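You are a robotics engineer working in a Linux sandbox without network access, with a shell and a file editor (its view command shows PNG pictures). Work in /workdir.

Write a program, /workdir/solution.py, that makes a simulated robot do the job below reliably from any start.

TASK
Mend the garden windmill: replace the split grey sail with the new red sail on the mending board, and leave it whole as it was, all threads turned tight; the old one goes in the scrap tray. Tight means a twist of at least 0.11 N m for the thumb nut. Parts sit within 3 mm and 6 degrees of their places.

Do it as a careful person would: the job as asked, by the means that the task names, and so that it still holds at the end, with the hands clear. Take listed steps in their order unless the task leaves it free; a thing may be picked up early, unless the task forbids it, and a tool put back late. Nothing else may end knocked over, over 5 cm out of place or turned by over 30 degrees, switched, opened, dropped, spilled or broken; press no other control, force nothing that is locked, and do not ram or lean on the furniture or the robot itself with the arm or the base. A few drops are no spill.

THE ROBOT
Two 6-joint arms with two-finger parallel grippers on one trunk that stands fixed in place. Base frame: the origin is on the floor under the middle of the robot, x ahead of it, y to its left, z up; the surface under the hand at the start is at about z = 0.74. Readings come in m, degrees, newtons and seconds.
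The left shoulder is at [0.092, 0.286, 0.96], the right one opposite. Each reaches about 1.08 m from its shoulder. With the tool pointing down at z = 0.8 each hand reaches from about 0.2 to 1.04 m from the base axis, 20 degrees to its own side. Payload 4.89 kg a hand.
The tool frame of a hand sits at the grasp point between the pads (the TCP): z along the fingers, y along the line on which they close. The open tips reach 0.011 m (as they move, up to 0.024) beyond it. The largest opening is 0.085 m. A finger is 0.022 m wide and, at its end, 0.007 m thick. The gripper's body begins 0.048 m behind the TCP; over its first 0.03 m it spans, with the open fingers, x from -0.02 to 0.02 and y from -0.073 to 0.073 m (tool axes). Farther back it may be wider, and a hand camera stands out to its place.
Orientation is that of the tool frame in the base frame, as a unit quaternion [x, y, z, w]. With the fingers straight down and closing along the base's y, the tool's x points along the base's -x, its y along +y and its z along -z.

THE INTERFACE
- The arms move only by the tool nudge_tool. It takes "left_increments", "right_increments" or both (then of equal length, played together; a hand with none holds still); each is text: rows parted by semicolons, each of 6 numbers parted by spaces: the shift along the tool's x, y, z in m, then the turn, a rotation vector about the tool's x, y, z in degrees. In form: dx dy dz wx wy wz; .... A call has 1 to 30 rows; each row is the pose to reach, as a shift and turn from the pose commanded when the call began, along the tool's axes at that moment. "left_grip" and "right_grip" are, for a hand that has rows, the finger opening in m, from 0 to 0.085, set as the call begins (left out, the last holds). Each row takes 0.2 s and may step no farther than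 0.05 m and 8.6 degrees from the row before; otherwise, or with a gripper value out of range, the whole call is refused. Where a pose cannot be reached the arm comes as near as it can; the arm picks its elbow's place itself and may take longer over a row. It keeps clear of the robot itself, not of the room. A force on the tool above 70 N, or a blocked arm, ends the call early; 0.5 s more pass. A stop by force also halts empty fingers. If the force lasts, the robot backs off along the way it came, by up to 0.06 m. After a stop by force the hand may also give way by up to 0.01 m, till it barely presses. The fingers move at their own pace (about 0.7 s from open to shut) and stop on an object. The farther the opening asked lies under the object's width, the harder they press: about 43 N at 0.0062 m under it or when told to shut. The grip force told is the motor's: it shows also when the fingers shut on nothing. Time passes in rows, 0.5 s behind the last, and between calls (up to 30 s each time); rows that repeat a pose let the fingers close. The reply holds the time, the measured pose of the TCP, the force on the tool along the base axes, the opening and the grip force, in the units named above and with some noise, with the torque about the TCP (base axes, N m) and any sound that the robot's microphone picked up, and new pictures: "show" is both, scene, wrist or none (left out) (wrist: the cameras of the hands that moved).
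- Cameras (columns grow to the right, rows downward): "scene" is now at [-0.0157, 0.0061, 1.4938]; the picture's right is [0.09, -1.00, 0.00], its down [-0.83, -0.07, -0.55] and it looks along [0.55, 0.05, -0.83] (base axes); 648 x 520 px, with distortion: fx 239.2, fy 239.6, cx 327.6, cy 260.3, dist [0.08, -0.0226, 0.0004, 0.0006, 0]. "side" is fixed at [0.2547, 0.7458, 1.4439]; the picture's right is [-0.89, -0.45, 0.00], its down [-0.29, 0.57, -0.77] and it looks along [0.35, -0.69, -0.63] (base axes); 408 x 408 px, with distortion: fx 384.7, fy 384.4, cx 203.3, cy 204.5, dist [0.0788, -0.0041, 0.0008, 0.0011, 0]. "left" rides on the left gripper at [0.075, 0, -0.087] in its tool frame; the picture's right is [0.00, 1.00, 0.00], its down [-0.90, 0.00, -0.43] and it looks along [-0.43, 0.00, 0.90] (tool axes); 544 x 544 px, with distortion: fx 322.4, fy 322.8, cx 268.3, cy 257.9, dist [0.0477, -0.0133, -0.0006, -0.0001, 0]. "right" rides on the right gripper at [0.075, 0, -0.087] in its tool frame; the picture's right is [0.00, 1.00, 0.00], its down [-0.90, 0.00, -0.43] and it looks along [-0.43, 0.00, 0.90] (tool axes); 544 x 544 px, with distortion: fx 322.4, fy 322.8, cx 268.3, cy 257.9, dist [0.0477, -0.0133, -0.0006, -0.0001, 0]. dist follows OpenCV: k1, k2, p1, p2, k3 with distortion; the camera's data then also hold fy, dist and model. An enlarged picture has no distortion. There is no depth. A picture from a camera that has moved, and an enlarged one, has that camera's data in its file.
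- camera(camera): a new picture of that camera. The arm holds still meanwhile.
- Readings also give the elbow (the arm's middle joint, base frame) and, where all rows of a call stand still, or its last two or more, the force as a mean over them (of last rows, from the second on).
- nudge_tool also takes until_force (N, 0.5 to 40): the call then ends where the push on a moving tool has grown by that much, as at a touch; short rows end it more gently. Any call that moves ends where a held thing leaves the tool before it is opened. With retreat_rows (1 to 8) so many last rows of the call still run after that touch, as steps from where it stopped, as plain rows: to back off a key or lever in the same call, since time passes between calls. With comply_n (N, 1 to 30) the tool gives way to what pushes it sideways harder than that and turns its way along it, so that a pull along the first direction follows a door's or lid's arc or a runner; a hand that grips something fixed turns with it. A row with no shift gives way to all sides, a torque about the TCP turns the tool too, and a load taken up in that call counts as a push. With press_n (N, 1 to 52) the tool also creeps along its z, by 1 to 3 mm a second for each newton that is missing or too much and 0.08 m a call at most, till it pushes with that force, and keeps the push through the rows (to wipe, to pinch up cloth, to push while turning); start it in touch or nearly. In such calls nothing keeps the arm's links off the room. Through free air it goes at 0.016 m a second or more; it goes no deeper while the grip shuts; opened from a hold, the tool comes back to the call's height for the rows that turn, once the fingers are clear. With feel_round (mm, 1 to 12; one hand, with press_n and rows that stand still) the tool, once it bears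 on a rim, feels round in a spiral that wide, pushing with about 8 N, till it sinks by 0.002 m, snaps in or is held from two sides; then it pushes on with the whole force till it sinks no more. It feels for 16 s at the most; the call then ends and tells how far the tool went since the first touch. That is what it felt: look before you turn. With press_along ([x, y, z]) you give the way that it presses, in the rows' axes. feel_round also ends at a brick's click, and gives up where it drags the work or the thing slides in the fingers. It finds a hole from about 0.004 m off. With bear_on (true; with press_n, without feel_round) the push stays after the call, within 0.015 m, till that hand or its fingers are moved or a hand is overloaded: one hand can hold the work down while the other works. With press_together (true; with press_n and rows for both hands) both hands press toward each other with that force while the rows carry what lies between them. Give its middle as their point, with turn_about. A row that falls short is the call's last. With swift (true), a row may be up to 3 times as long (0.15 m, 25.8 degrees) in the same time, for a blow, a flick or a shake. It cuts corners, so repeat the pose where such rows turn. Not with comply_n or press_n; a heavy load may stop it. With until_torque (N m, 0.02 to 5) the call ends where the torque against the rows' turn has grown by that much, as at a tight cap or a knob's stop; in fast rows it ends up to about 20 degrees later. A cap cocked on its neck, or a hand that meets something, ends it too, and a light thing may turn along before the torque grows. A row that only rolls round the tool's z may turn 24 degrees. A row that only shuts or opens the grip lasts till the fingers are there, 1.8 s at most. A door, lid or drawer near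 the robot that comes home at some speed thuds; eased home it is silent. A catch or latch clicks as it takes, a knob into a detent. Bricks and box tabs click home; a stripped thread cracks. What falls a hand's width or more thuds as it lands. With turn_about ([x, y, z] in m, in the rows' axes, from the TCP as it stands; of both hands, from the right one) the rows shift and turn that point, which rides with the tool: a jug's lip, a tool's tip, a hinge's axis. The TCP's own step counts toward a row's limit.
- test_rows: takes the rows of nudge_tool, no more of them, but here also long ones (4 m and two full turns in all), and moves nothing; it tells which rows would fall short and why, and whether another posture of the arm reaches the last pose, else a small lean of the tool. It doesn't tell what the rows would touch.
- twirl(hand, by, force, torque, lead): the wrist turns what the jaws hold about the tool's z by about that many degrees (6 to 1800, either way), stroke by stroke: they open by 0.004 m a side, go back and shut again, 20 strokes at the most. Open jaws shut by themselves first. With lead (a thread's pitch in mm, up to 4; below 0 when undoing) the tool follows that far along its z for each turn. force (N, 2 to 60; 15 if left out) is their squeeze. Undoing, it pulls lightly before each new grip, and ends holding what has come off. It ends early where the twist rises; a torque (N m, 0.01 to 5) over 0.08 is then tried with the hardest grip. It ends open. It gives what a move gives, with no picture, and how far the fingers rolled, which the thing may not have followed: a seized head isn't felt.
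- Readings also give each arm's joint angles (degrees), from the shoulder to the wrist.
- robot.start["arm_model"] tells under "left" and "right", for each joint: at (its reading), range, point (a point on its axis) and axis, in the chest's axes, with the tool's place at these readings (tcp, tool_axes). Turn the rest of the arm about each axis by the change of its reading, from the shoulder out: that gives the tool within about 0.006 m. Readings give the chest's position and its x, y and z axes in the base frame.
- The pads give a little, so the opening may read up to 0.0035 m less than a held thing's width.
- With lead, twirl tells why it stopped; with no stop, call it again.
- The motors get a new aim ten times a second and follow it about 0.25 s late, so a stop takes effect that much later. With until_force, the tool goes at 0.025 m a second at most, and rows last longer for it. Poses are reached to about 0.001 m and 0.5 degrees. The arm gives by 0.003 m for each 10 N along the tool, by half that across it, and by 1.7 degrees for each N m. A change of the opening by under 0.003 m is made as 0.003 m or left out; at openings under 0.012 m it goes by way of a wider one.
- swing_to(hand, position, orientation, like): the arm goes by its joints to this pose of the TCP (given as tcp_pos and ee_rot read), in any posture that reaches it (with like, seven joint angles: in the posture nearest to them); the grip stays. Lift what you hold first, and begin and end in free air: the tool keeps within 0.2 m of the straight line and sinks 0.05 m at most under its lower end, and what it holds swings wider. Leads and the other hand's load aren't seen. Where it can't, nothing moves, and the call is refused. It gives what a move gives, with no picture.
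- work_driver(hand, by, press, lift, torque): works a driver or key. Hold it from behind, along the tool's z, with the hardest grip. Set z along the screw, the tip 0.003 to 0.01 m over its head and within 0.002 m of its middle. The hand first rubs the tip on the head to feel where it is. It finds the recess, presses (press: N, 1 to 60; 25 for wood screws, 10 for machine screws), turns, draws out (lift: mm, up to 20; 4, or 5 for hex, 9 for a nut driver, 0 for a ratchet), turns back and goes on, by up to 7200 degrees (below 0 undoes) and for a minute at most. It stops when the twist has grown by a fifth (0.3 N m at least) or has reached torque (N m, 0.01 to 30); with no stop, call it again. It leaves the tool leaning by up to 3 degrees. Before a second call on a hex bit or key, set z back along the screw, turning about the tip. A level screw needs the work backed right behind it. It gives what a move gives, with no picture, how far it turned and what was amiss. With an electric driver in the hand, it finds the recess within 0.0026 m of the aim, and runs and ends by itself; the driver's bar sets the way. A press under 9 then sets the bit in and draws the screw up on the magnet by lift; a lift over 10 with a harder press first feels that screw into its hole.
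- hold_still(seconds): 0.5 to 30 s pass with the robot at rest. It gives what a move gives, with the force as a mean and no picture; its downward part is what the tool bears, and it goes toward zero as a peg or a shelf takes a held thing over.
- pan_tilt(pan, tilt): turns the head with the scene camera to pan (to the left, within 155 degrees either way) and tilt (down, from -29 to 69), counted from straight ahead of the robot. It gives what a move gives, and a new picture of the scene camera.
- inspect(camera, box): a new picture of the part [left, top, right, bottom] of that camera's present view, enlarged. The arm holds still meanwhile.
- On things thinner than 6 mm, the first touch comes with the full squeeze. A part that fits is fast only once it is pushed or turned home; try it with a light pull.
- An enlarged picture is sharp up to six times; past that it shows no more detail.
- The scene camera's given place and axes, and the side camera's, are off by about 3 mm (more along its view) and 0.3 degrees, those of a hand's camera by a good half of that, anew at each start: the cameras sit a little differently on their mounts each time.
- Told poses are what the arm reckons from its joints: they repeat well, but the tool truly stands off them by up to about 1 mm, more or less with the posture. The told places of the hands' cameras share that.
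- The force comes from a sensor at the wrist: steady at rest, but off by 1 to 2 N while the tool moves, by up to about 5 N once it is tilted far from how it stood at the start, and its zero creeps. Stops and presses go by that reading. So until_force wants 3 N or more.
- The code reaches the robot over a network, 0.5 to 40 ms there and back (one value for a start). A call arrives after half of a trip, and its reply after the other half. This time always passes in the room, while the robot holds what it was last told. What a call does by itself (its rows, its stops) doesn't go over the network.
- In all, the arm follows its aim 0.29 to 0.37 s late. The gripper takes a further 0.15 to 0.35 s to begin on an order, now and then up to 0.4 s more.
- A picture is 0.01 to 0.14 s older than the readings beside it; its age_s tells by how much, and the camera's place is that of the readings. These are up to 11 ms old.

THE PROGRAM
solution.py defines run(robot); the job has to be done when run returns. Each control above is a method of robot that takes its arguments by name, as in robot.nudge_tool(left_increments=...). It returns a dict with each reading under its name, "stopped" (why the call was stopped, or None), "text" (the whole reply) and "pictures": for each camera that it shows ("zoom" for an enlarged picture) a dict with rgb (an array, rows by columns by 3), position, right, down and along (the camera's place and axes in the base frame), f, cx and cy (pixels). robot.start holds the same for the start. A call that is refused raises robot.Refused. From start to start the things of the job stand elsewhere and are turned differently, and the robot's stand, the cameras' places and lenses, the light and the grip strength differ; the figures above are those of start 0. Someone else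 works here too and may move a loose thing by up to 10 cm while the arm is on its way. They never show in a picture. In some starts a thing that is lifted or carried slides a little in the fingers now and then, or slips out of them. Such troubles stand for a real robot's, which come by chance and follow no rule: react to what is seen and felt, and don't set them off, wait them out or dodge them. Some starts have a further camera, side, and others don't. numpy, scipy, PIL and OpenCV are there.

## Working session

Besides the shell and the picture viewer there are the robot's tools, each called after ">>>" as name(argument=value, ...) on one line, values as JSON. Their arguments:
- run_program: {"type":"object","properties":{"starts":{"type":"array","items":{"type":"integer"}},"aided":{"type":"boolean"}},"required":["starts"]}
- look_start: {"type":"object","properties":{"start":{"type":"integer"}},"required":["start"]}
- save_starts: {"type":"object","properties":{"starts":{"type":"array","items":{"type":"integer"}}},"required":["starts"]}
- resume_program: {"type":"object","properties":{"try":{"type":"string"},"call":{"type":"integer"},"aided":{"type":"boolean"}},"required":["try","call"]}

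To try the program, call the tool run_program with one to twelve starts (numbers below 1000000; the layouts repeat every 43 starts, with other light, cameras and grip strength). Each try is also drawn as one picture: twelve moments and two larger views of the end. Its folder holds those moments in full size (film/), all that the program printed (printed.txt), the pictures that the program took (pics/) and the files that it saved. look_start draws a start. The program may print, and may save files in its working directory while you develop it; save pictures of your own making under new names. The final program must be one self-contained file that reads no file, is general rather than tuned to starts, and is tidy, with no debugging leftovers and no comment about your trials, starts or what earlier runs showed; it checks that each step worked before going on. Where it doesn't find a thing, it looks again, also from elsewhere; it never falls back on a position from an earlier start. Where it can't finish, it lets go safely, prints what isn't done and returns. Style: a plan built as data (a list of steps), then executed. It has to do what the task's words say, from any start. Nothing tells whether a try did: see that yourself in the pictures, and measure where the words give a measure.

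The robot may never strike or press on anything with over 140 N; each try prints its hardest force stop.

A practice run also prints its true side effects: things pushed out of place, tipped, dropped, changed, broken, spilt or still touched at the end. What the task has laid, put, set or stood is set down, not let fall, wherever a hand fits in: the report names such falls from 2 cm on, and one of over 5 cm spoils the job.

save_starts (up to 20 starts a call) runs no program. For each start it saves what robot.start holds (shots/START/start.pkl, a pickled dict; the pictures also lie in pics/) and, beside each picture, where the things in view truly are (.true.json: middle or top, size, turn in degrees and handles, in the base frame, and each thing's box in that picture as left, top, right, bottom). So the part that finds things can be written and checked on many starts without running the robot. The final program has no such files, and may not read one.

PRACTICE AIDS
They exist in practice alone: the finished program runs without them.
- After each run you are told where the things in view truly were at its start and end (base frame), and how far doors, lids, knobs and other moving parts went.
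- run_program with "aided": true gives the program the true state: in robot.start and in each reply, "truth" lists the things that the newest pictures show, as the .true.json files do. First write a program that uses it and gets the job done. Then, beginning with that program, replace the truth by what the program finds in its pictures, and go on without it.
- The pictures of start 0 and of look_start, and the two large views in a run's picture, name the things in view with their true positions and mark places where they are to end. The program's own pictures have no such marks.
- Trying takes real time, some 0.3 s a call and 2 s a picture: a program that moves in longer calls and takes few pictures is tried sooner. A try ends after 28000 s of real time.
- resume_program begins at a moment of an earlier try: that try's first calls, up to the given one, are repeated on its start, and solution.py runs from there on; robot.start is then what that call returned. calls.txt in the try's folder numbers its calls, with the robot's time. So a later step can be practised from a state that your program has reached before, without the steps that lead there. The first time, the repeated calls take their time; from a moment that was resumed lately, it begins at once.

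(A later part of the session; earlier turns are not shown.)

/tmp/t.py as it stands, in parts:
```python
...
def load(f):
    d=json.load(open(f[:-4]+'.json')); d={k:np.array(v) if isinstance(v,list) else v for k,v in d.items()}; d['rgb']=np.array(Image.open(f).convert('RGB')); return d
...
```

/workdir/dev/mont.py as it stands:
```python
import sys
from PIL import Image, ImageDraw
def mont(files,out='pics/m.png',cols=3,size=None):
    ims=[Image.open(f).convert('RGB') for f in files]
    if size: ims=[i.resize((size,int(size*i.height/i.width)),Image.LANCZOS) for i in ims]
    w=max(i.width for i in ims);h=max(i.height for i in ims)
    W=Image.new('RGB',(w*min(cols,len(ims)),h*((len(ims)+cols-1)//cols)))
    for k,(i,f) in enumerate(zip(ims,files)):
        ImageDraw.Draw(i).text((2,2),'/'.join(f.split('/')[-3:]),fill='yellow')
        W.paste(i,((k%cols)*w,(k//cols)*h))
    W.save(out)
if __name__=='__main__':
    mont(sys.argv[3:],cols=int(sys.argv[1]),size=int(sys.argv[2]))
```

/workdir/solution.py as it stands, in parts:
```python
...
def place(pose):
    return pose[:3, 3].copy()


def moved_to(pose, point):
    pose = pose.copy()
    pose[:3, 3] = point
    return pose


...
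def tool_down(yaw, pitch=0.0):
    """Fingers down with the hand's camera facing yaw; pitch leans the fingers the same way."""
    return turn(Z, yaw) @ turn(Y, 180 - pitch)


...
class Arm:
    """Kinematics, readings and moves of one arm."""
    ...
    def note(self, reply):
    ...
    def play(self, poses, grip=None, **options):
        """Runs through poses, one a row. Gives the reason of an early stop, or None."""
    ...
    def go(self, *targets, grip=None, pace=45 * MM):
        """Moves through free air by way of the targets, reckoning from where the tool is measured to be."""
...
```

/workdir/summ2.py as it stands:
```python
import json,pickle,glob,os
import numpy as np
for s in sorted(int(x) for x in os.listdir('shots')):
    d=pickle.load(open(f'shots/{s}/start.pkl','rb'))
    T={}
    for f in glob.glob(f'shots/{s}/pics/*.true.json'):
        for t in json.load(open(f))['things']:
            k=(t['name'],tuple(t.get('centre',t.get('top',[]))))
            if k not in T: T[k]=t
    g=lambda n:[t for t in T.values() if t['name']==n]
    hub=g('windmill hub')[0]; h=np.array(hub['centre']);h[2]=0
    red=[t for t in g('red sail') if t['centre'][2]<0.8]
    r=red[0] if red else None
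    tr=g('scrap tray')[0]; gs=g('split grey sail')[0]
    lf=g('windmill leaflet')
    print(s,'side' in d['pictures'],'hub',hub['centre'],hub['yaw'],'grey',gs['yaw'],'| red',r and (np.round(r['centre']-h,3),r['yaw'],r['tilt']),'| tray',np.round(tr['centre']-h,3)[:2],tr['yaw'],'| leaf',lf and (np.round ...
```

View /workdir/pics/m.png

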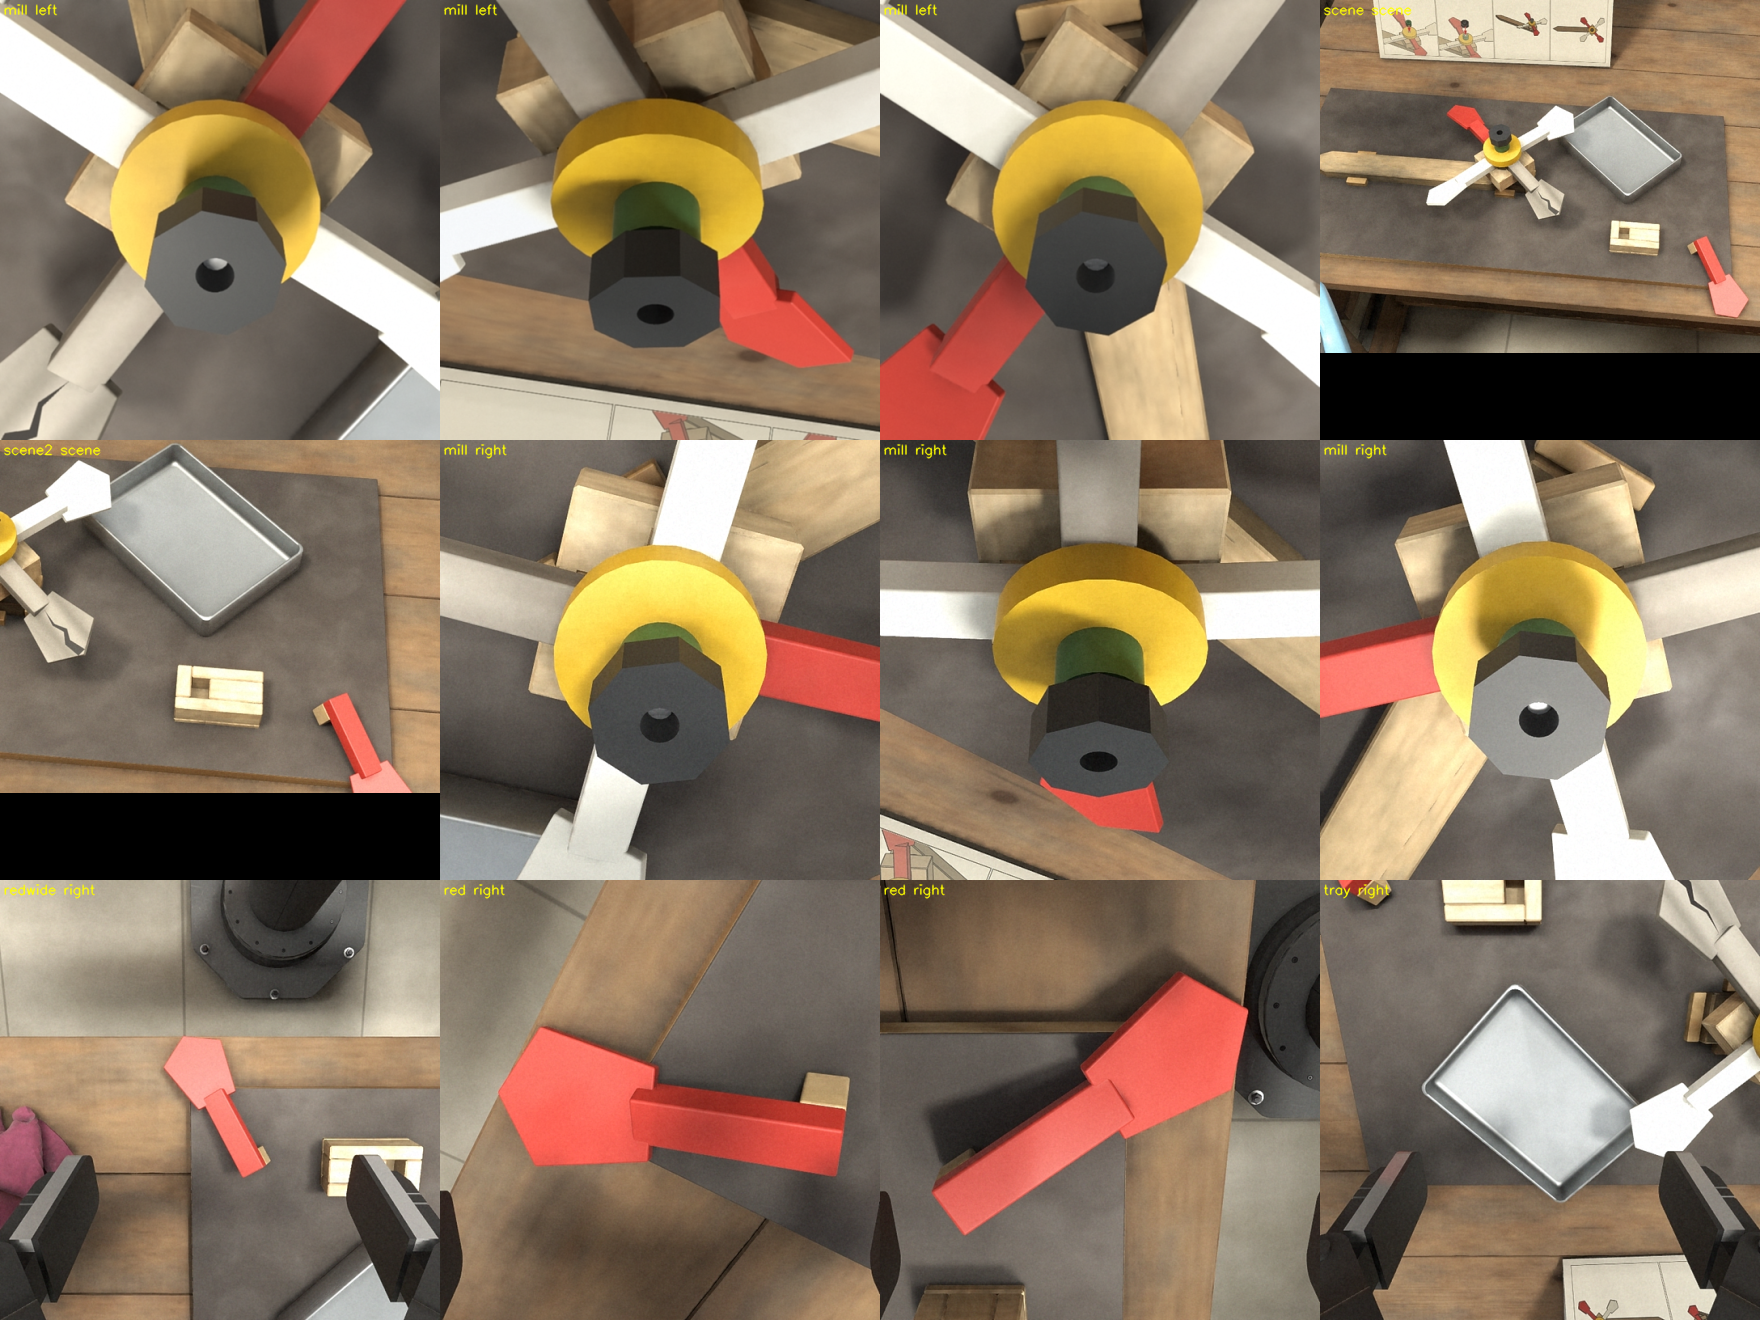

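```bash
cd /workdir && cat dev/e3.py dev/e4.py; sed -n 1,200p dev/base.py; ls runs/007_start0/pics runs/006_start0/pics; python3 summ2.py
```

```text
def run(robot):
    L=Arm(robot,'left');A=Arm(robot,'right')
    hub=np.array(truth(robot.start,'windmill hub')[0]['centre'])
    A.move([0.45,-0.3,1.1])
    xy=hub*[1,1,0]
    L.move(xy+[0,0,0.98],down(-112.5),grip=0.042)
    L.move(xy+[0,0,0.854+0.024],step=0.02,hold=2); st(L,'at')
    L.move(grip=0.02,hold=2); st(L,'grip')
    for k in range(10):
        screw(L,1.5,0); st(L,'brk')
    screw(L,270-15,0.00125*0.75); st(L,'turned')
    for k in range(12):
        L.move(hold=2);st(L,'rest')
        p=L.cp.copy()
        L.move(p+[0,0,0.003],hold=3); st(L,'pull')
        r=shot(L,xy+[0,0,0.85],0.08)
        if k>=5 and truth(r,'thumb nut')[0]['centre'][2]-truth(r,'windmill hub')[0]['centre'][2]>0.0705: break
        L.move(p,hold=1)
        L.move(grip=0.042); 
        screw(L,-270,0,step=22.5); 
        L.move(grip=0.026); st(L,'grip')
        screw(L,270,0.00125*0.75); st(L,'turned')
    L.move(L.cp+[0,0,0.03],hold=2,step=0.01); st(L,'up'); shot(L,xy+[0,0,0.87],0.08)
    pickle.dump(LOG,open('log.pkl','wb'))
def run(robot):
    L=Arm(robot,'left');A=Arm(robot,'right')
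    xy=np.array([0.51,0.17,0])
    L.move(xy+[0,0,0.93],down(-22.5+180+0) if 0 else L.cR)
    try:
        screw(L,-157.5,0.001,step=22.5); print('fast screw ok')
    except robot.Refused as e:
        print('refused',e); screw(L,-157.5,0,step=22.5)
    L.move(R=down(0)); st(L)
    def put(arm,p,zest,gap):
        arm.move([p[0],p[1],arm.cp[2]]); arm.move([p[0],p[1],zest+0.006],hold=2); st(arm,'above')
        arm.move([p[0],p[1],zest-0.006],step=0.002,until_force=3); st(arm,'touch')
        arm.move(hold=2); st(arm,'rest')
        arm.move(grip=gap); arm.move([p[0],p[1],zest+0.04],hold=1); shot(arm,np.array([p[0],p[1],0.76]),0.08); arm.move([p[0],p[1],0.93])
    put(L,xy+[0.09,0.24,0],0.752+0.0275,0.045)
    L.move(xy+[0,0,0.93],grip=0.04); shot(L,xy+[0,0,0.85],0.07)
    L.move(xy+[0,0,0.840+0.024],hold=2,step=0.02); L.move(grip=0.018); st(L,'bead'); shot(L,xy+[0,0,0.845],0.06)
    L.move(xy+[0,0,0.92],step=0.01,hold=1); shot(L,xy+[0,0,0.90],0.06)
    put(L,xy+[0.09,0.17,0],0.752+0.027,0.04)
    L.move(xy+[0,0,0.93],grip=0.07); shot(L,xy+[0,0,0.84],0.08)
    L.move(xy+[0,0,0.8275+0.0203],hold=2,step=0.02); L.move(grip=0.05); st(L,'disc'); shot(L,xy+[0,0,0.83],0.08)
    L.move(xy+[0,0,0.90],step=0.01,hold=1); shot(L,xy+[0,0,0.88],0.08)
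    put(L,xy+[-0.08,0.19,0],0.752+0.023,0.07)
    L.move([0.5,0.5,1.0])
    def look(t,d,R,size):
        A.move(A.cam_pose(t,d,R),R,hold=2); shot(A,t,size)
    look(xy+[0,0,0.82],0.22,down(0,-25.5),0.1)
    look(xy+[0,0,0.82],0.22,down(90,25),0.1)
    # grey sail
    e=unit([-1,-1,0])
    A.move(xy+e*0.055+[0,0,0.92],down(-135+0),grip=0.035); shot(A,xy+e*0.05+[0,0,0.82],0.12)
    A.move(xy+e*0.055+[0,0,0.811+0.024],hold=2,step=0.02); A.move(grip=0.012); st(A,'grey'); shot(A,xy+e*0.05+[0,0,0.82],0.14,full=True)
    for k in range(4):
        A.move(A.cp+[0,0,0.005],hold=2); st(A,'lift')
    A.move(A.cp+[0,0,0.04],hold=2); shot(A,A.cp-[0,0,0.02],0.14)
    A.move([0.582,0.004,0.9],down(-134))
    A.move([0.582,0.004,0.82]); A.move([0.582,0.004,0.77],step=0.004,until_force=3); st(A,'tray'); A.move(grip=0.035)
    A.move([0.582,0.004,0.92],hold=1); shot(A,np.array([0.582,0.004,0.76]),0.2)
    look(xy+e*0.02+[0,0,0.81],0.2,down(45,-25.5),0.08)
    look(xy+e*0.02+[0,0,0.81],0.2,down(45,0),0.08)
    pickle.dump(LOG,open('log.pkl','wb'))
import math, pickle, time
import numpy as np, cv2
from scipy.spatial.transform import Rotation as Rot

def unit(v):
    v=np.asarray(v,float); return v/np.linalg.norm(v)
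def down(yaw, pitch=0.0):
    """yaw: direction (deg) in which camera looks; pitch tilts the fingers toward that direction"""
    R0=np.array([[-1,0,0],[0,1,0],[0,0,-1.]])
    return Rot.from_euler('z',yaw,degrees=True).as_matrix()@Rot.from_euler('y',-pitch,degrees=True).as_matrix()@R0
class Arm:
    def __init__(s,robot,hand):
        s.robot=robot; s.hand=hand; s.take(robot.start); s.sync()
    def take(s,r):
        s.r=r; h=s.hand
        s.p=np.array(r[h+'_tcp_pos'],float); s.R=Rot.from_quat(r[h+'_ee_rot']).as_matrix()
        s.f=np.array(r[h+'_ft_force']); s.m=np.array(r[h+'_moment']); s.gap=r[h+'_finger_gap']
        return r
    def sync(s): s.cp=s.p.copy(); s.cR=s.R.copy()
    def rows(s,poses):
        out=[]
        for p,R in poses:
            d=s.cR.T@(p-s.cp); w=Rot.from_matrix(s.cR.T@R).as_rotvec(degrees=True)
            out.append(' '.join('%.5f'%x for x in d)+' '+' '.join('%.3f'%x for x in w))
        return '; '.join(out)
    def move(s,p=None,R=None,grip=None,step=0.04,astep=8,hold=0,**kw):
        p=s.cp if p is None else np.array(p,float); R=s.cR if R is None else R
        w=Rot.from_matrix(s.cR.T@R).as_rotvec()
        n=max(1,math.ceil(np.linalg.norm(p-s.cp)/step),math.ceil(np.degrees(np.linalg.norm(w))/astep))
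        poses=[(s.cp+(p-s.cp)*k/n,s.cR@Rot.from_rotvec(w*k/n).as_matrix()) for k in range(1,n+1)]+[(p,R)]*hold
        while poses:
            part,poses=poses[:20],poses[20:]
            a={s.hand+'_increments':s.rows(part)}
            if grip is not None: a[s.hand+'_grip']=float(grip)
            r=s.take(s.robot.nudge_tool(**a,**kw))
            if r['stopped']:
                s.sync(); print('stopped',r['stopped']); break
            s.cp,s.cR=part[-1]
        return r
    def cam_pose(s,target,dist,R):
        along=R@unit([-0.43,0,0.903]); c=np.array(target)-along*dist
        return c-R@np.array([0.075,0,-0.087])
def project(pic,P):
    P=np.atleast_2d(P)-pic['position']
    x=P@pic['right'];y=P@pic['down'];z=P@pic['along']
    x=x/z;y=y/z
    if 'dist' in pic and pic['dist'] is not None:
        k1,k2,p1,p2,k3=pic['dist'];r2=x*x+y*y;k=1+k1*r2+k2*r2*r2+k3*r2**3
        x,y=x*k+2*p1*x*y+p2*(r2+2*x*x),y*k+p1*(r2+2*y*y)+2*p2*x*y
    return np.stack([pic['f']*x+pic['cx'],pic.get('fy',pic['f'])*y+pic['cy']],1)
def truth(r,name):
    T=r['truth']
    if isinstance(T,dict): T=T.get('things',T)
    return [t for t in T if t['name']==name]
class Kin:
    def __init__(s,start,hand):
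        m=start['arm_model'][hand]
        s.C=np.array(start['chest axes'],float).T; s.c=np.array(start['chest position'],float)
        s.idx=[i for i,r in enumerate(m['range']) if r[1]>r[0]]
        s.at=np.array(m['at'])[s.idx]; s.rng=np.array(m['range'])[s.idx]
        s.pt=np.array(m['point'])[s.idx]@s.C.T+s.c; s.ax=np.array(m['axis'])[s.idx]@s.C.T
        s.ax/=np.linalg.norm(s.ax,axis=1)[:,None]
        s.tcp=s.C@np.array(m['tcp'])+s.c; s.R=Rot.from_matrix(s.C@np.array(m['tool_axes']).T).as_matrix()
    def fk(s,q):
        R=np.eye(3);t=np.zeros(3);P=[];A=[]
        for i in range(6):
            P.append(R@s.pt[i]+t);A.append(R@s.ax[i])
            Ri=cv2.Rodrigues(s.ax[i]*math.radians(q[i]-s.at[i]))[0]
            t=t+R@(s.pt[i]-Ri@s.pt[i]);R=R@Ri
        return R@s.tcp+t,R@s.R,np.array(P),np.array(A)
    def ik(s,p,R,q):
        q=np.array(q,float)
        for it in range(60):
            p1,R1,P,A=s.fk(q)
            e=np.r_[p-p1,0.3*cv2.Rodrigues(R@R1.T)[0].ravel()]
            if np.linalg.norm(e)<2e-4: return q
            J=np.vstack([np.cross(A,p1-P).T,0.3*A.T])
            dq=np.degrees(J.T@np.linalg.solve(J@J.T+1e-4*np.eye(6),e))
            q+=dq*min(1,20/np.abs(dq).max())
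        return None
def Rz(a): return Rot.from_euler('z',a,degrees=True).as_matrix()
def screw(arm,deg,dz,grip=None,step=8.4,**kw):
    """turn about base z (ccw positive) with rise dz"""
    n=max(1,math.ceil(abs(deg)/step)); p0,R0=arm.cp.copy(),arm.cR.copy()
    ks=list(range(1,n+1)); per=int(170//step)
    while ks:
        part,ks=ks[:per],ks[per:]
        poses=[(p0+[0,0,dz*k/n],Rz(deg*k/n)@R0) for k in part]
        a={arm.hand+'_increments':arm.rows(poses)}
        if grip is not None:a[arm.hand+'_grip']=grip
        r=arm.take(arm.robot.nudge_tool(**a,**kw))
        if r['stopped']: print('stopped',r['stopped']); arm.sync(); return r
        arm.cp,arm.cR=poses[-1]
    return r
LOG=[]
def shot(arm,t,size,names=('thumb nut','green spacer bead','yellow face disc','windmill hub','split grey sail'),full=False):
    robot=arm.robot
    if full:
        r=robot.camera(camera=arm.hand); LOG.append((r['pictures'][arm.hand],r.get('truth'),arm.p,arm.R))
    s=robot.start['pictures'].get(arm.hand) or dict(f=322.4,cx=268,cy=258)
    pic=dict(position=arm.p+arm.R@[0.075,0,-0.087],right=arm.R@[0,1,0],down=arm.R@[-0.903,0,-0.43],along=arm.R@[-0.43,0,0.903],f=s['f'],cx=s['cx'],cy=s['cy'])
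    d=(t-pic['position'])@pic['along']
    u=project(pic,t)[0]; h=size/d*322/2
    r=robot.inspect(camera=arm.hand,box=[int(max(0,u[0]-h)),int(max(0,u[1]-h)),int(min(544,u[0]+h)),int(min(544,u[1]+h))]); LOG.append((r['pictures']['zoom'],r.get('truth'),arm.p,arm.R))
    for n in names:
        for t in truth(r,n): print('  ',n,t['centre'],t['yaw'],t['tilt'],end=';')
    print()
    return r
def st(arm,msg=''):
    print(msg,'p',arm.p,'e',np.round((arm.p-arm.cp)*1e3,1),'f',arm.r.get(arm.hand+'_mean force',arm.f),'m',arm.m,'gap',arm.gap,arm.r[arm.hand+'_grasp_force'],'j6',arm.r[arm.hand+'_joint angles'][-1],'t',arm.r['clock'],{k:v for k,v in arm.r.items() if not k.startswith(('left_','right_','chest','text','truth','head','clock','pictures')) and v is not None})
runs/006_start0/pics:
000_left.json
000_left.png
000_right.json
000_right.png
000_scene.json
000_scene.png
000_side.json
000_side.png
024_zoom.json
024_zoom.png
037_zoom.json
037_zoom.png
050_zoom.json
050_zoom.png
063_zoom.json
063_zoom.png
076_zoom.json
076_zoom.png
088_zoom.json
088_zoom.png
101_zoom.json
101_zoom.png
113_zoom.json
113_zoom.png
125_zoom.json
125_zoom.png
127_zoom.json
127_zoom.png

runs/007_start0/pics:
139_zoom.json
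139_zoom.png
142_zoom.json
142_zoom.png
145_zoom.json
145_zoom.png
147_zoom.json
147_zoom.png
155_zoom.json
155_zoom.png
158_zoom.json
158_zoom.png
162_zoom.json
162_zoom.png
164_zoom.json
164_zoom.png
172_zoom.json
172_zoom.png
176_zoom.json
176_zoom.png
178_zoom.json
178_zoom.png
181_zoom.json
181_zoom.png
184_right.json
184_right.png
185_zoom.json
185_zoom.png
191_zoom.json
191_zoom.png
198_zoom.json
198_zoom.png
0 True hub [0.51, 0.17, 0.8] -45.0 grey -135.0 | red (array([-0.14 , -0.316,  0.756]), -151.0, 21) | tray [ 0.072 -0.166] -134.0 | leaf (array([0.363, 0.073]), -88.0) set()
1 True hub [0.66, 0.02, 0.8] -45.0 grey -135.0 | red (array([-0.123, -0.273,  0.772]), 56.0, 23) | tray [ 0.023 -0.185] 93.0 | leaf [] set()
2 True hub [0.66, 0.02, 0.8] -45.0 grey -135.0 | red (array([-0.137, -0.296,  0.756]), -175.0, 22) | tray [ 0.09  -0.245] -90.0 | leaf [] set()
3 True hub [0.66, 0.12, 0.8] -45.0 grey -135.0 | red (array([-0.054, -0.308,  0.761]), -177.0, 20) | tray [ 0.027 -0.208] -1.0 | leaf (array([0.345, 0.097]), -84.0) set()
4 True hub [0.56, 0.17, 0.8] -45.0 grey -135.0 | red (array([-0.122, -0.287,  0.76 ]), 124.0, 43) | tray [ 0.065 -0.16 ] 102.0 | leaf [] set()
5 True hub [0.56, 0.17, 0.8] -45.0 grey -135.0 | red (array([-0.055, -0.317,  0.758]), -120.0, 32) | tray [ 0.09  -0.245] -90.0 | leaf (array([0.301, 0.029]), -94.0) set()
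6 True hub [0.61, 0.17, 0.8] -45.0 grey -135.0 | red (array([-0.126, -0.235,  0.762]), -39.0, 17) | tray [ 0.039 -0.18 ] -72.0 | leaf [] set()
7 True hub [0.56, -0.03, 0.8] -45.0 grey -135.0 | red (array([-0.135, -0.273,  0.761]), 129.0, 58) | tray [ 0.081 -0.165] -69.0 | leaf (array([0.31, 0.07]), -83.0) set()
8 True hub [0.66, 0.12, 0.8] -45.0 grey -135.0 | red (array([-0.161, -0.081,  0.752]), -90.0, 8) | tray [ 0.052 -0.136] -23.0 | leaf [] set()
9 True hub [0.61, 0.12, 0.8] -45.0 grey -135.0 | red (array([-0.15 , -0.277,  0.755]), 60.0, 28) | tray [ 0.039 -0.205] 125.0 | leaf [] set()
10 True hub [0.71, 0.07, 0.8] -45.0 grey -135.0 | red (array([-0.138, -0.268,  0.758]), 134.0, 33) | tray [ 0.05  -0.165] -121.0 | leaf [] set()
11 True hub [0.61, 0.02, 0.8] -45.0 grey -135.0 | red (array([-0.166, -0.296,  0.751]), -86.0, 10) | tray [ 0.035 -0.2  ] -93.0 | leaf (array([0.358, 0.038]), -100.0) set()
12 True hub [0.51, 0.07, 0.8] -45.0 grey -135.0 | red (array([-0.114, -0.273,  0.761]), -56.0, 20) | tray [ 0.064 -0.185] -6.0 | leaf (array([0.306, 0.005]), -84.0) set()
13 True hub [0.61, 0.02, 0.8] -45.0 grey -135.0 | red (array([-0.085, -0.34 ,  0.763]), -110.0, 90) | tray [ 0.09  -0.245] -90.0 | leaf [] set()
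14 True hub [0.61, 0.02, 0.8] -45.0 grey -135.0 | red (array([-0.137, -0.309,  0.758]), -107.0, 32) | tray [ 0.049 -0.212] -96.0 | leaf [] set()
15 True hub [0.61, 0.12, 0.8] -45.0 grey -135.0 | red (array([-0.164, -0.112,  0.752]), -84.0, 7) | tray [ 0.047 -0.209] 100.0 | leaf [] set()
16 True hub [0.51, 0.17, 0.8] -45.0 grey -135.0 | red (array([-0.09 , -0.236,  0.776]), -90.0, 0) | tray [ 0.09  -0.245] -90.0 | leaf (array([0.309, 0.036]), -95.0) set()
17 True hub [0.56, 0.17, 0.8] -45.0 grey -135.0 | red (array([-0.09 , -0.236,  0.776]), -90.0, 0) | tray [ 0.043 -0.172] -13.0 | leaf (array([0.334, 0.112]), -87.0) set()
18 True hub [0.56, 0.07, 0.8] -45.0 grey -135.0 | red (array([-0.091, -0.296,  0.762]), -162.0, 34) | tray [ 0.055 -0.157] 94.0 | leaf (array([ 0.296, -0.021]), -88.0) set()
19 True hub [0.61, 0.02, 0.8] -45.0 grey -135.0 | red (array([-0.08 , -0.312,  0.759]), -47.0, 18) | tray [ 0.09  -0.245] -90.0 | leaf [] set()
20 True hub [0.56, 0.07, 0.8] -45.0 grey -135.0 | red (array([-0.036, -0.292,  0.762]), 45.0, 34) | tray [ 0.064 -0.14 ] -2.0 | leaf [] set()
21 True hub [0.56, 0.02, 0.8] -45.0 grey -135.0 | red (array([-0.088, -0.255,  0.762]), -3.0, 28) | tray [ 0.093 -0.145] -68.0 | leaf [] set()
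22 True hub [0.61, -0.03, 0.8] -45.0 grey -135.0 | red (array([-0.104, -0.325,  0.757]), -33.0, 16) | tray [ 0.041 -0.142] -2.0 | leaf [] set()
23 True hub [0.71, 0.17, 0.8] -45.0 grey -135.0 | red (array([-0.084, -0.323,  0.757]), -110.0, 27) | tray [ 0.04  -0.144] 31.0 | leaf [] set()
24 True hub [0.71, 0.02, 0.8] -45.0 grey -135.0 | red (array([-0.063, -0.31 ,  0.762]), -30.0, 34) | tray [ 0.09  -0.245] -90.0 | leaf [] set()
25 True hub [0.56, -0.03, 0.8] -45.0 grey -135.0 | red (array([-0.097, -0.3  ,  0.756]), 78.0, 18) | tray [ 0.063 -0.157] 8.0 | leaf (array([0.357, 0.034]), -94.0) set()
26 True hub [0.56, 0.07, 0.8] -45.0 grey -135.0 | red (array([-0.073, -0.257,  0.767]), 58.0, 14) | tray [ 0.09  -0.245] -90.0 | leaf (array([0.297, 0.008]), -92.0) set()
27 True hub [0.71, 0.12, 0.8] -45.0 grey -135.0 | red (array([-0.09 , -0.236,  0.776]), -90.0, 0) | tray [ 0.051 -0.198] -103.0 | leaf [] set()
28 True hub [0.61, 0.02, 0.8] -45.0 grey -135.0 | red (array([-0.133, -0.31 ,  0.756]), -155.0, 22) | tray [ 0.047 -0.212] 175.0 | leaf [] set()
29 True hub [0.66, 0.02, 0.8] -45.0 grey -135.0 | red (array([-0.129, -0.3  ,  0.756]), 36.0, 18) | tray [ 0.043 -0.159] -80.0 | leaf [] set()
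30 True hub [0.71, 0.02, 0.8] -45.0 grey -135.0 | red (array([-0.115, -0.309,  0.759]), -63.0, 22) | tray [ 0.064 -0.185] 67.0 | leaf [] set()
31 True hub [0.71, 0.12, 0.8] -45.0 grey -135.0 | red (array([-0.11 , -0.326,  0.756]), -43.0, 19) | tray [ 0.062 -0.181] 6.0 | leaf [] set()
32 True hub [0.66, 0.02, 0.8] -45.0 grey -135.0 | red (array([-0.161, -0.223,  0.756]), -107.0, 20) | tray [ 0.035 -0.187] 17.0 | leaf [] set()
33 True hub [0.66, 0.07, 0.8] -45.0 grey -135.0 | red (array([-0.165, -0.239,  0.755]), -76.0, 28) | tray [ 0.019 -0.247] -67.0 | leaf [] set()
34 True hub [0.56, 0.02, 0.8] -45.0 grey -135.0 | red (array([-0.135, -0.279,  0.756]), -55.0, 18) | tray [ 0.025 -0.208] -78.0 | leaf [] set()
35 True hub [0.56, 0.17, 0.8] -45.0 grey -135.0 | red (array([-0.056, -0.323,  0.757]), -42.0, 18) | tray [ 0.075 -0.165] 2.0 | leaf (array([0.302, 0.099]), -91.0) set()
36 True hub [0.61, -0.03, 0.8] -45.0 grey -135.0 | red (array([-0.102, -0.25 ,  0.76 ]), -172.0, 26) | tray [ 0.09  -0.245] -90.0 | leaf [] set()
37 True hub [0.71, 0.07, 0.8] -45.0 grey -135.0 | red (array([-0.149, -0.2  ,  0.763]), 107.0, 90) | tray [ 0.076 -0.136] -163.0 | leaf [] set()
38 True hub [0.56, 0.07, 0.8] -45.0 grey -135.0 | red (array([-0.109, -0.229,  0.776]), -55.0, 10) | tray [ 0.09  -0.245] -90.0 | leaf (array([0.313, 0.127]), -97.0) set()
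39 True hub [0.61, 0.02, 0.8] -45.0 grey -135.0 | red (array([-0.122, -0.12 ,  0.765]), -163.0, 170) | tray [ 0.09  -0.245] -90.0 | leaf (array([0.323, 0.038]), -100.0) set()
40 True hub [0.71, -0.03, 0.8] -45.0 grey -135.0 | red (array([-0.068, -0.202,  0.776]), 6.0, 0) | tray [ 0.09  -0.245] -90.0 | leaf [] set()
41 True hub [0.56, 0.12, 0.8] -45.0 grey -135.0 | red (array([-0.073, -0.272,  0.762]), -30.0, 34) | tray [ 0.09  -0.245] -90.0 | leaf (array([0.323, 0.045]), -92.0) set()
42 True hub [0.61, -0.03, 0.8] -45.0 grey -135.0 | red (array([-0.134, -0.229,  0.761]), 124.0, 58) | tray [ 0.09  -0.245] -90.0 | leaf [] set()
43 True hub [0.51, 0.17, 0.8] -45.0 grey -135.0 | red (array([-0.14 , -0.316,  0.756]), -151.0, 21) | tray [ 0.072 -0.166] -134.0 | leaf [] set()
44 True hub [0.66, 0.02, 0.8] -45.0 grey -135.0 | red (array([-0.123, -0.273,  0.772]), 56.0, 23) | tray [ 0.023 -0.185] 93.0 | leaf [] set()
45 True hub [0.66, 0.02, 0.8] -45.0 grey -135.0 | red (array([-0.137, -0.296,  0.756]), -175.0, 22) | tray [ 0.09  -0.245] -90.0 | leaf [] set()
86 True hub [0.51, 0.17, 0.8] -45.0 grey -135.0 | red (array([-0.14 , -0.316,  0.756]), -151.0, 21) | tray [ 0.072 -0.166] -134.0 | leaf (array([0.363, 0.073]), -88.0) set()
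```

```bash
cd /workdir && python3 dev/mont.py 4 440 $(ls runs/007_start0/pics/*.png | grep -v 000_ | head -16)
```

```text
(no output)
```

View /workdir/pics/m.png

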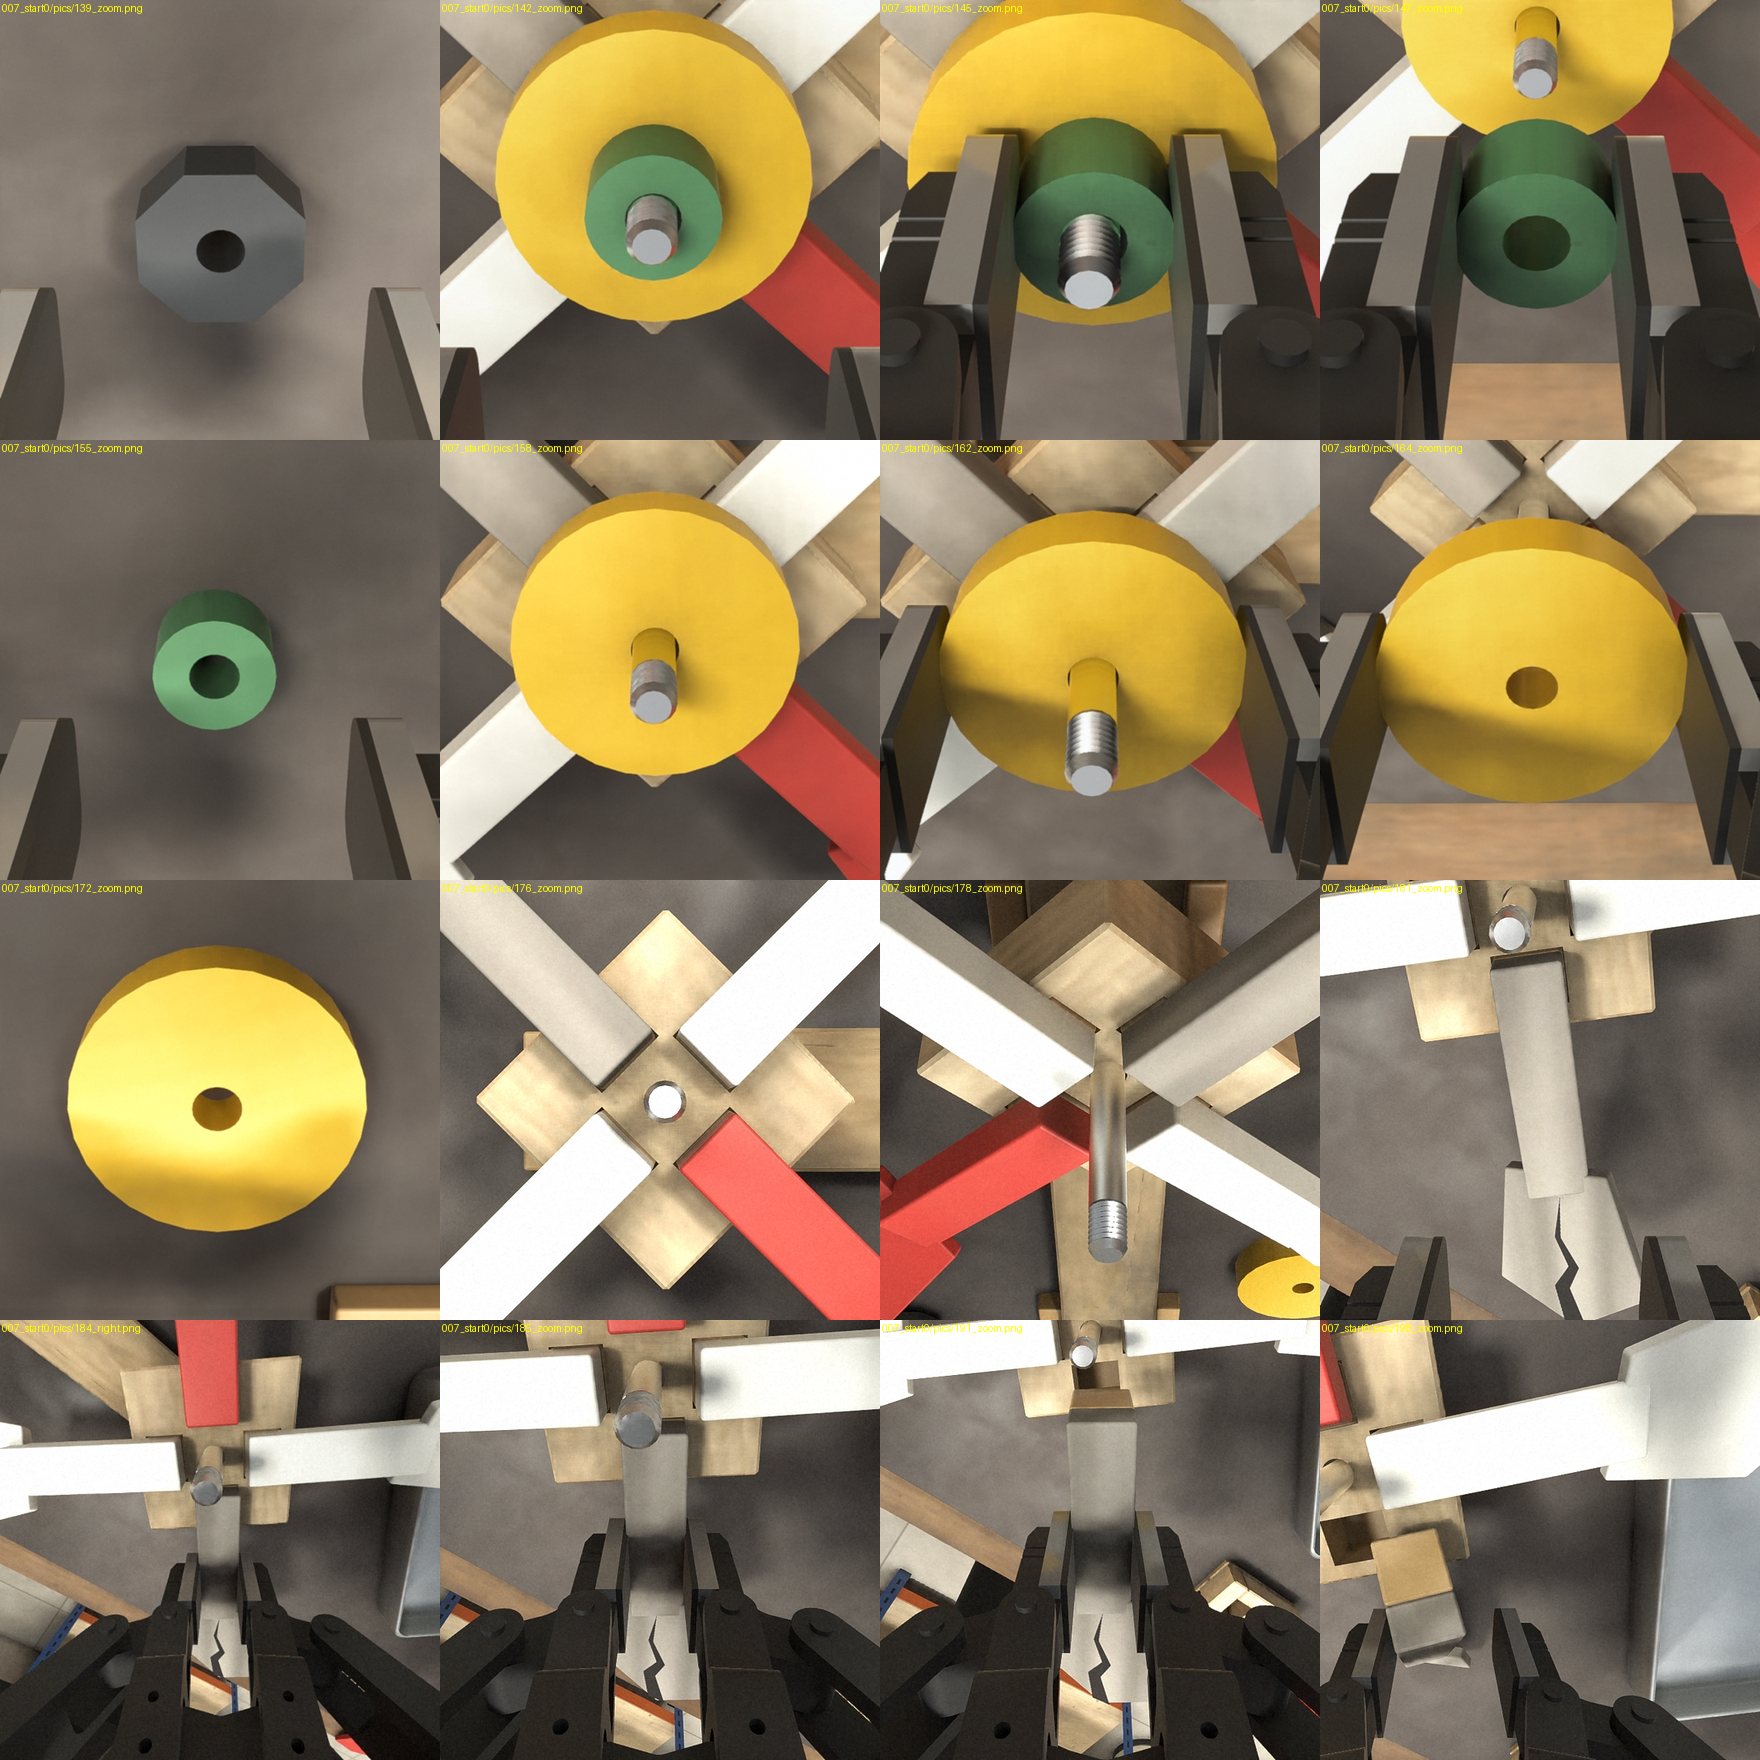

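```bash
cd /workdir && cat > dev/e5.py <<'E'

import pickle
def run(robot):
    L,A=Arm(robot,'left'),Arm(robot,'right'); log=[]
    def snap(tag):
        r=robot.inspect(camera='left',box=[0,0,544,544]); L.note(r); A.note(r)
        log.append(dict(tag=tag,pic=r['pictures']['zoom'],L=L.pose,A=A.pose,gap=A.gap,lgap=L.gap))
    c=np.array([0.5,-0.05,1.05])
    A.go(moved_to(tool_down(0),c))
    T=tool_down(-90,55); T=moved_to(T,c+[0,0,0.07]-(T@L.mount)[:3,2]*0.3-T[:3,:3]@place(L.mount))
    L.go(T); snap('side')
    A.go(moved_to(tool_down(-90),c)); snap('back')
    A.go(moved_to(tool_down(90),c),grip=0.035); snap('front 35')
    A.go(moved_to(tool_down(-90),c),grip=0.018); snap('back 18')
    A.go(moved_to(tool_down(0),c)); snap('side 18')
    # how close may the hands come
    TA=moved_to(tool_down(90,45),c); A.go(TA)
    TL=moved_to(tool_down(-90,45),c+[0,0.12,0]); L.go(TL,grip=0.018)
    for d in (0.08,0.065,0.058,0.054):
        s=L.play([moved_to(TL,c+[0,d,0])]*3); print(d,s,np.round(place(L.pose)-c,4),L.force)
    snap('close')
    pickle.dump(log,open('log.pkl','wb'))
E
cat src/*.py dev/e5.py > solution.py; python3 - <<'E'
import pickle,numpy as np
P=[]
for n in range(43):
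    s=pickle.load(open(f'/workdir/shots/{n}/start.pkl','rb'))
    P.append(s['left_tcp_pos']+s['right_tcp_pos']+s['head pan, tilt']+s['chest position']+[s['arm_model']['left']['point'][0][1],s['left_finger_gap']])
P=np.array(P); np.set_printoptions(precision=3,suppress=True,linewidth=200); print(P.min(0));print(P.max(0))
E
```

```text
[  0.493   0.093   1.004   0.515  -0.444   1.006 -15.3    39.7    -0.     -0.      0.96    0.42    0.085]
[ 0.717  0.505  1.114  0.707 -0.038  1.114 16.5   58.2    0.     0.     0.96   0.42   0.085]
```

>>> run_program(starts=[0], aided=true)

```text
start 0: the program crashed; ended at 5 s after 3 calls; force stops 0; side effects: none; picture: runs/009_start0/film.png
truly, at the start (base frame, m): windmill hub middle [0.51, 0.17, 0.8], turned -45.0 degrees; white sail middle [0.56, 0.119, 0.81], turned -45.0 degrees; red sail middle [0.56, 0.22, 0.81], turned 45.0 degrees; white sail middle [0.46, 0.22, 0.81], turned 135.0 degrees; red sail middle [0.37, -0.146, 0.756], turned -151.0 degrees; yellow face disc middle [0.51, 0.17, 0.831], turned -90.0 degrees; green spacer bead middle [0.51, 0.17, 0.844], turned -90.0 degrees; thumb nut middle [0.51, 0.17, 0.86], turned -90.0 degrees; split grey sail middle [0.46, 0.119, 0.81], turned -135.0 degrees; scrap tray inside top [0.582, 0.004, 0.756], turned -134.0 degrees; scrap tray middle [0.582, 0.004, 0.766], turned -134.0 degrees; windmill stake middle [0.51, 0.315, 0.806], turned -90.0 degrees; windmill leaflet middle [0.873, 0.243, 0.873], turned -88.0 degrees; mending board middle [0.52, 0.17, 0.758], turned -90.0 degrees; purple t-shirt middle [0.465, -0.376, 0.766], its own corners (two of the hem, then the upper outer ends) [[0.377, -0.329, 0.742], [0.493, -0.447, 0.742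], [0.512, -0.425, 0.756], [0.443, -0.302, 0.741]], the middle of its top edge [0.572, -0.441, 0.748], 20% lying open
truly, at the end (base frame, m): windmill hub middle [0.51, 0.17, 0.8], turned -45.0 degrees; white sail middle [0.56, 0.119, 0.81], turned -45.0 degrees; red sail middle [0.56, 0.22, 0.81], turned 45.0 degrees; white sail middle [0.46, 0.22, 0.81], turned 135.0 degrees; red sail middle [0.37, -0.146, 0.756], turned -151.0 degrees; yellow face disc middle [0.51, 0.17, 0.831], turned -90.0 degrees; green spacer bead middle [0.51, 0.17, 0.844], turned -90.0 degrees; thumb nut middle [0.51, 0.17, 0.86], turned -90.0 degrees; split grey sail middle [0.46, 0.119, 0.81], turned -135.0 degrees; scrap tray inside top [0.582, 0.004, 0.756], turned -134.0 degrees; scrap tray middle [0.582, 0.004, 0.766], turned -134.0 degrees; mending board middle [0.52, 0.17, 0.758], turned -90.0 degrees; purple t-shirt middle [0.465, -0.376, 0.766], its own corners (two of the hem, then the upper outer ends) [[0.377, -0.329, 0.742], [0.493, -0.447, 0.742], [0.512, -0.425, 0.756], [0.443, -0.302, 0.741]], the middle of its top edge [0.572, -0.441, 0.748], 20% lying open
Traceback (most recent call last):
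  File "solution.py", line 449, in run
    L.go(T); snap('side')
             ~~~~^^^^^^^^
  File "solution.py", line 444, in snap
    r=robot.inspect(camera='left',box=[0,0,544,544]); L.note(r); A.note(r)
                                                      ~~~~~~^^^
  File "solution.py", line 354, in note
    self.pose = shift(*reply[side + "tcp_pos"])
                       ~~~~~^^^^^^^^^^^^^^^^^^
KeyError: 'left_tcp_pos'
```

```bash
cd /workdir && sed -i "s/r=robot.inspect(camera='left',box=\[0,0,544,544\]); L.note(r); A.note(r)/h=robot.hold_still(seconds=0.5); L.note(h); A.note(h); r=robot.inspect(camera='left',box=[0,0,544,544])/" dev/e5.py && cat src/*.py dev/e5.py > solution.py
```

```text
(no output)
```

>>> run_program(starts=[0], aided=true)

```text
start 0: the program ran to its end; ended at 41 s after 24 calls; force stops 0; side effects: none; picture: runs/010_start0/film.png
truly, at the start (base frame, m): windmill hub middle [0.51, 0.17, 0.8], turned -45.0 degrees; white sail middle [0.56, 0.119, 0.81], turned -45.0 degrees; red sail middle [0.56, 0.22, 0.81], turned 45.0 degrees; white sail middle [0.46, 0.22, 0.81], turned 135.0 degrees; red sail middle [0.37, -0.146, 0.756], turned -151.0 degrees; yellow face disc middle [0.51, 0.17, 0.831], turned -90.0 degrees; green spacer bead middle [0.51, 0.17, 0.844], turned -90.0 degrees; thumb nut middle [0.51, 0.17, 0.86], turned -90.0 degrees; split grey sail middle [0.46, 0.119, 0.81], turned -135.0 degrees; scrap tray inside top [0.582, 0.004, 0.756], turned -134.0 degrees; scrap tray middle [0.582, 0.004, 0.766], turned -134.0 degrees; windmill stake middle [0.51, 0.315, 0.806], turned -90.0 degrees; windmill leaflet middle [0.873, 0.243, 0.873], turned -88.0 degrees; mending board middle [0.52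, 0.17, 0.758], turned -90.0 degrees; purple t-shirt middle [0.465, -0.376, 0.766], its own corners (two of the hem, then the upper outer ends) [[0.377, -0.329, 0.742], [0.493, -0.447, 0.742], [0.512, -0.425, 0.756], [0.443, -0.302, 0.741]], the middle of its top edge [0.572, -0.441, 0.748], 20% lying open
truly, at the end (base frame, m): windmill hub middle [0.51, 0.17, 0.8], turned -45.0 degrees; white sail middle [0.56, 0.119, 0.81], turned -45.0 degrees; red sail middle [0.56, 0.22, 0.81], turned 45.0 degrees; white sail middle [0.46, 0.22, 0.81], turned 135.0 degrees; red sail middle [0.37, -0.146, 0.756], turned -151.0 degrees; yellow face disc middle [0.51, 0.17, 0.831], turned -90.0 degrees; green spacer bead middle [0.51, 0.17, 0.844], turned -90.0 degrees; thumb nut middle [0.51, 0.17, 0.86], turned -90.0 degrees; split grey sail middle [0.46, 0.119, 0.81], turned -135.0 degrees; scrap tray inside top [0.582, 0.004, 0.756], turned -134.0 degrees; scrap tray middle [0.582, 0.004, 0.766], turned -134.0 degrees; mending board middle [0.52, 0.17, 0.758], turned -90.0 degrees; windmill stake middle [0.51, 0.315, 0.806], turned -90.0 degrees; purple t-shirt middle [0.465, -0.376, 0.766], its own corners (two of the hem, then the upper outer ends) [[0.377, -0.329, 0.742], [0.493, -0.447, 0.742], [0.512, -0.425, 0.756], [0.443, -0.302, 0.741]], the middle of its top edge [0.572, -0.441, 0.748], 20% lying open
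0.08 None [-0.0002  0.0805 -0.0001] [ 3.9  -1.53 -0.67]
0.065 None [0.0002 0.065  0.    ] [ 3.95 -0.43 -0.42]
0.058 None [-0.0005  0.0582  0.0001] [ 3.15 -0.83 -0.03]
0.054 None [-0.0001  0.0544  0.    ] [ 4.05 -0.55 -0.51]
```

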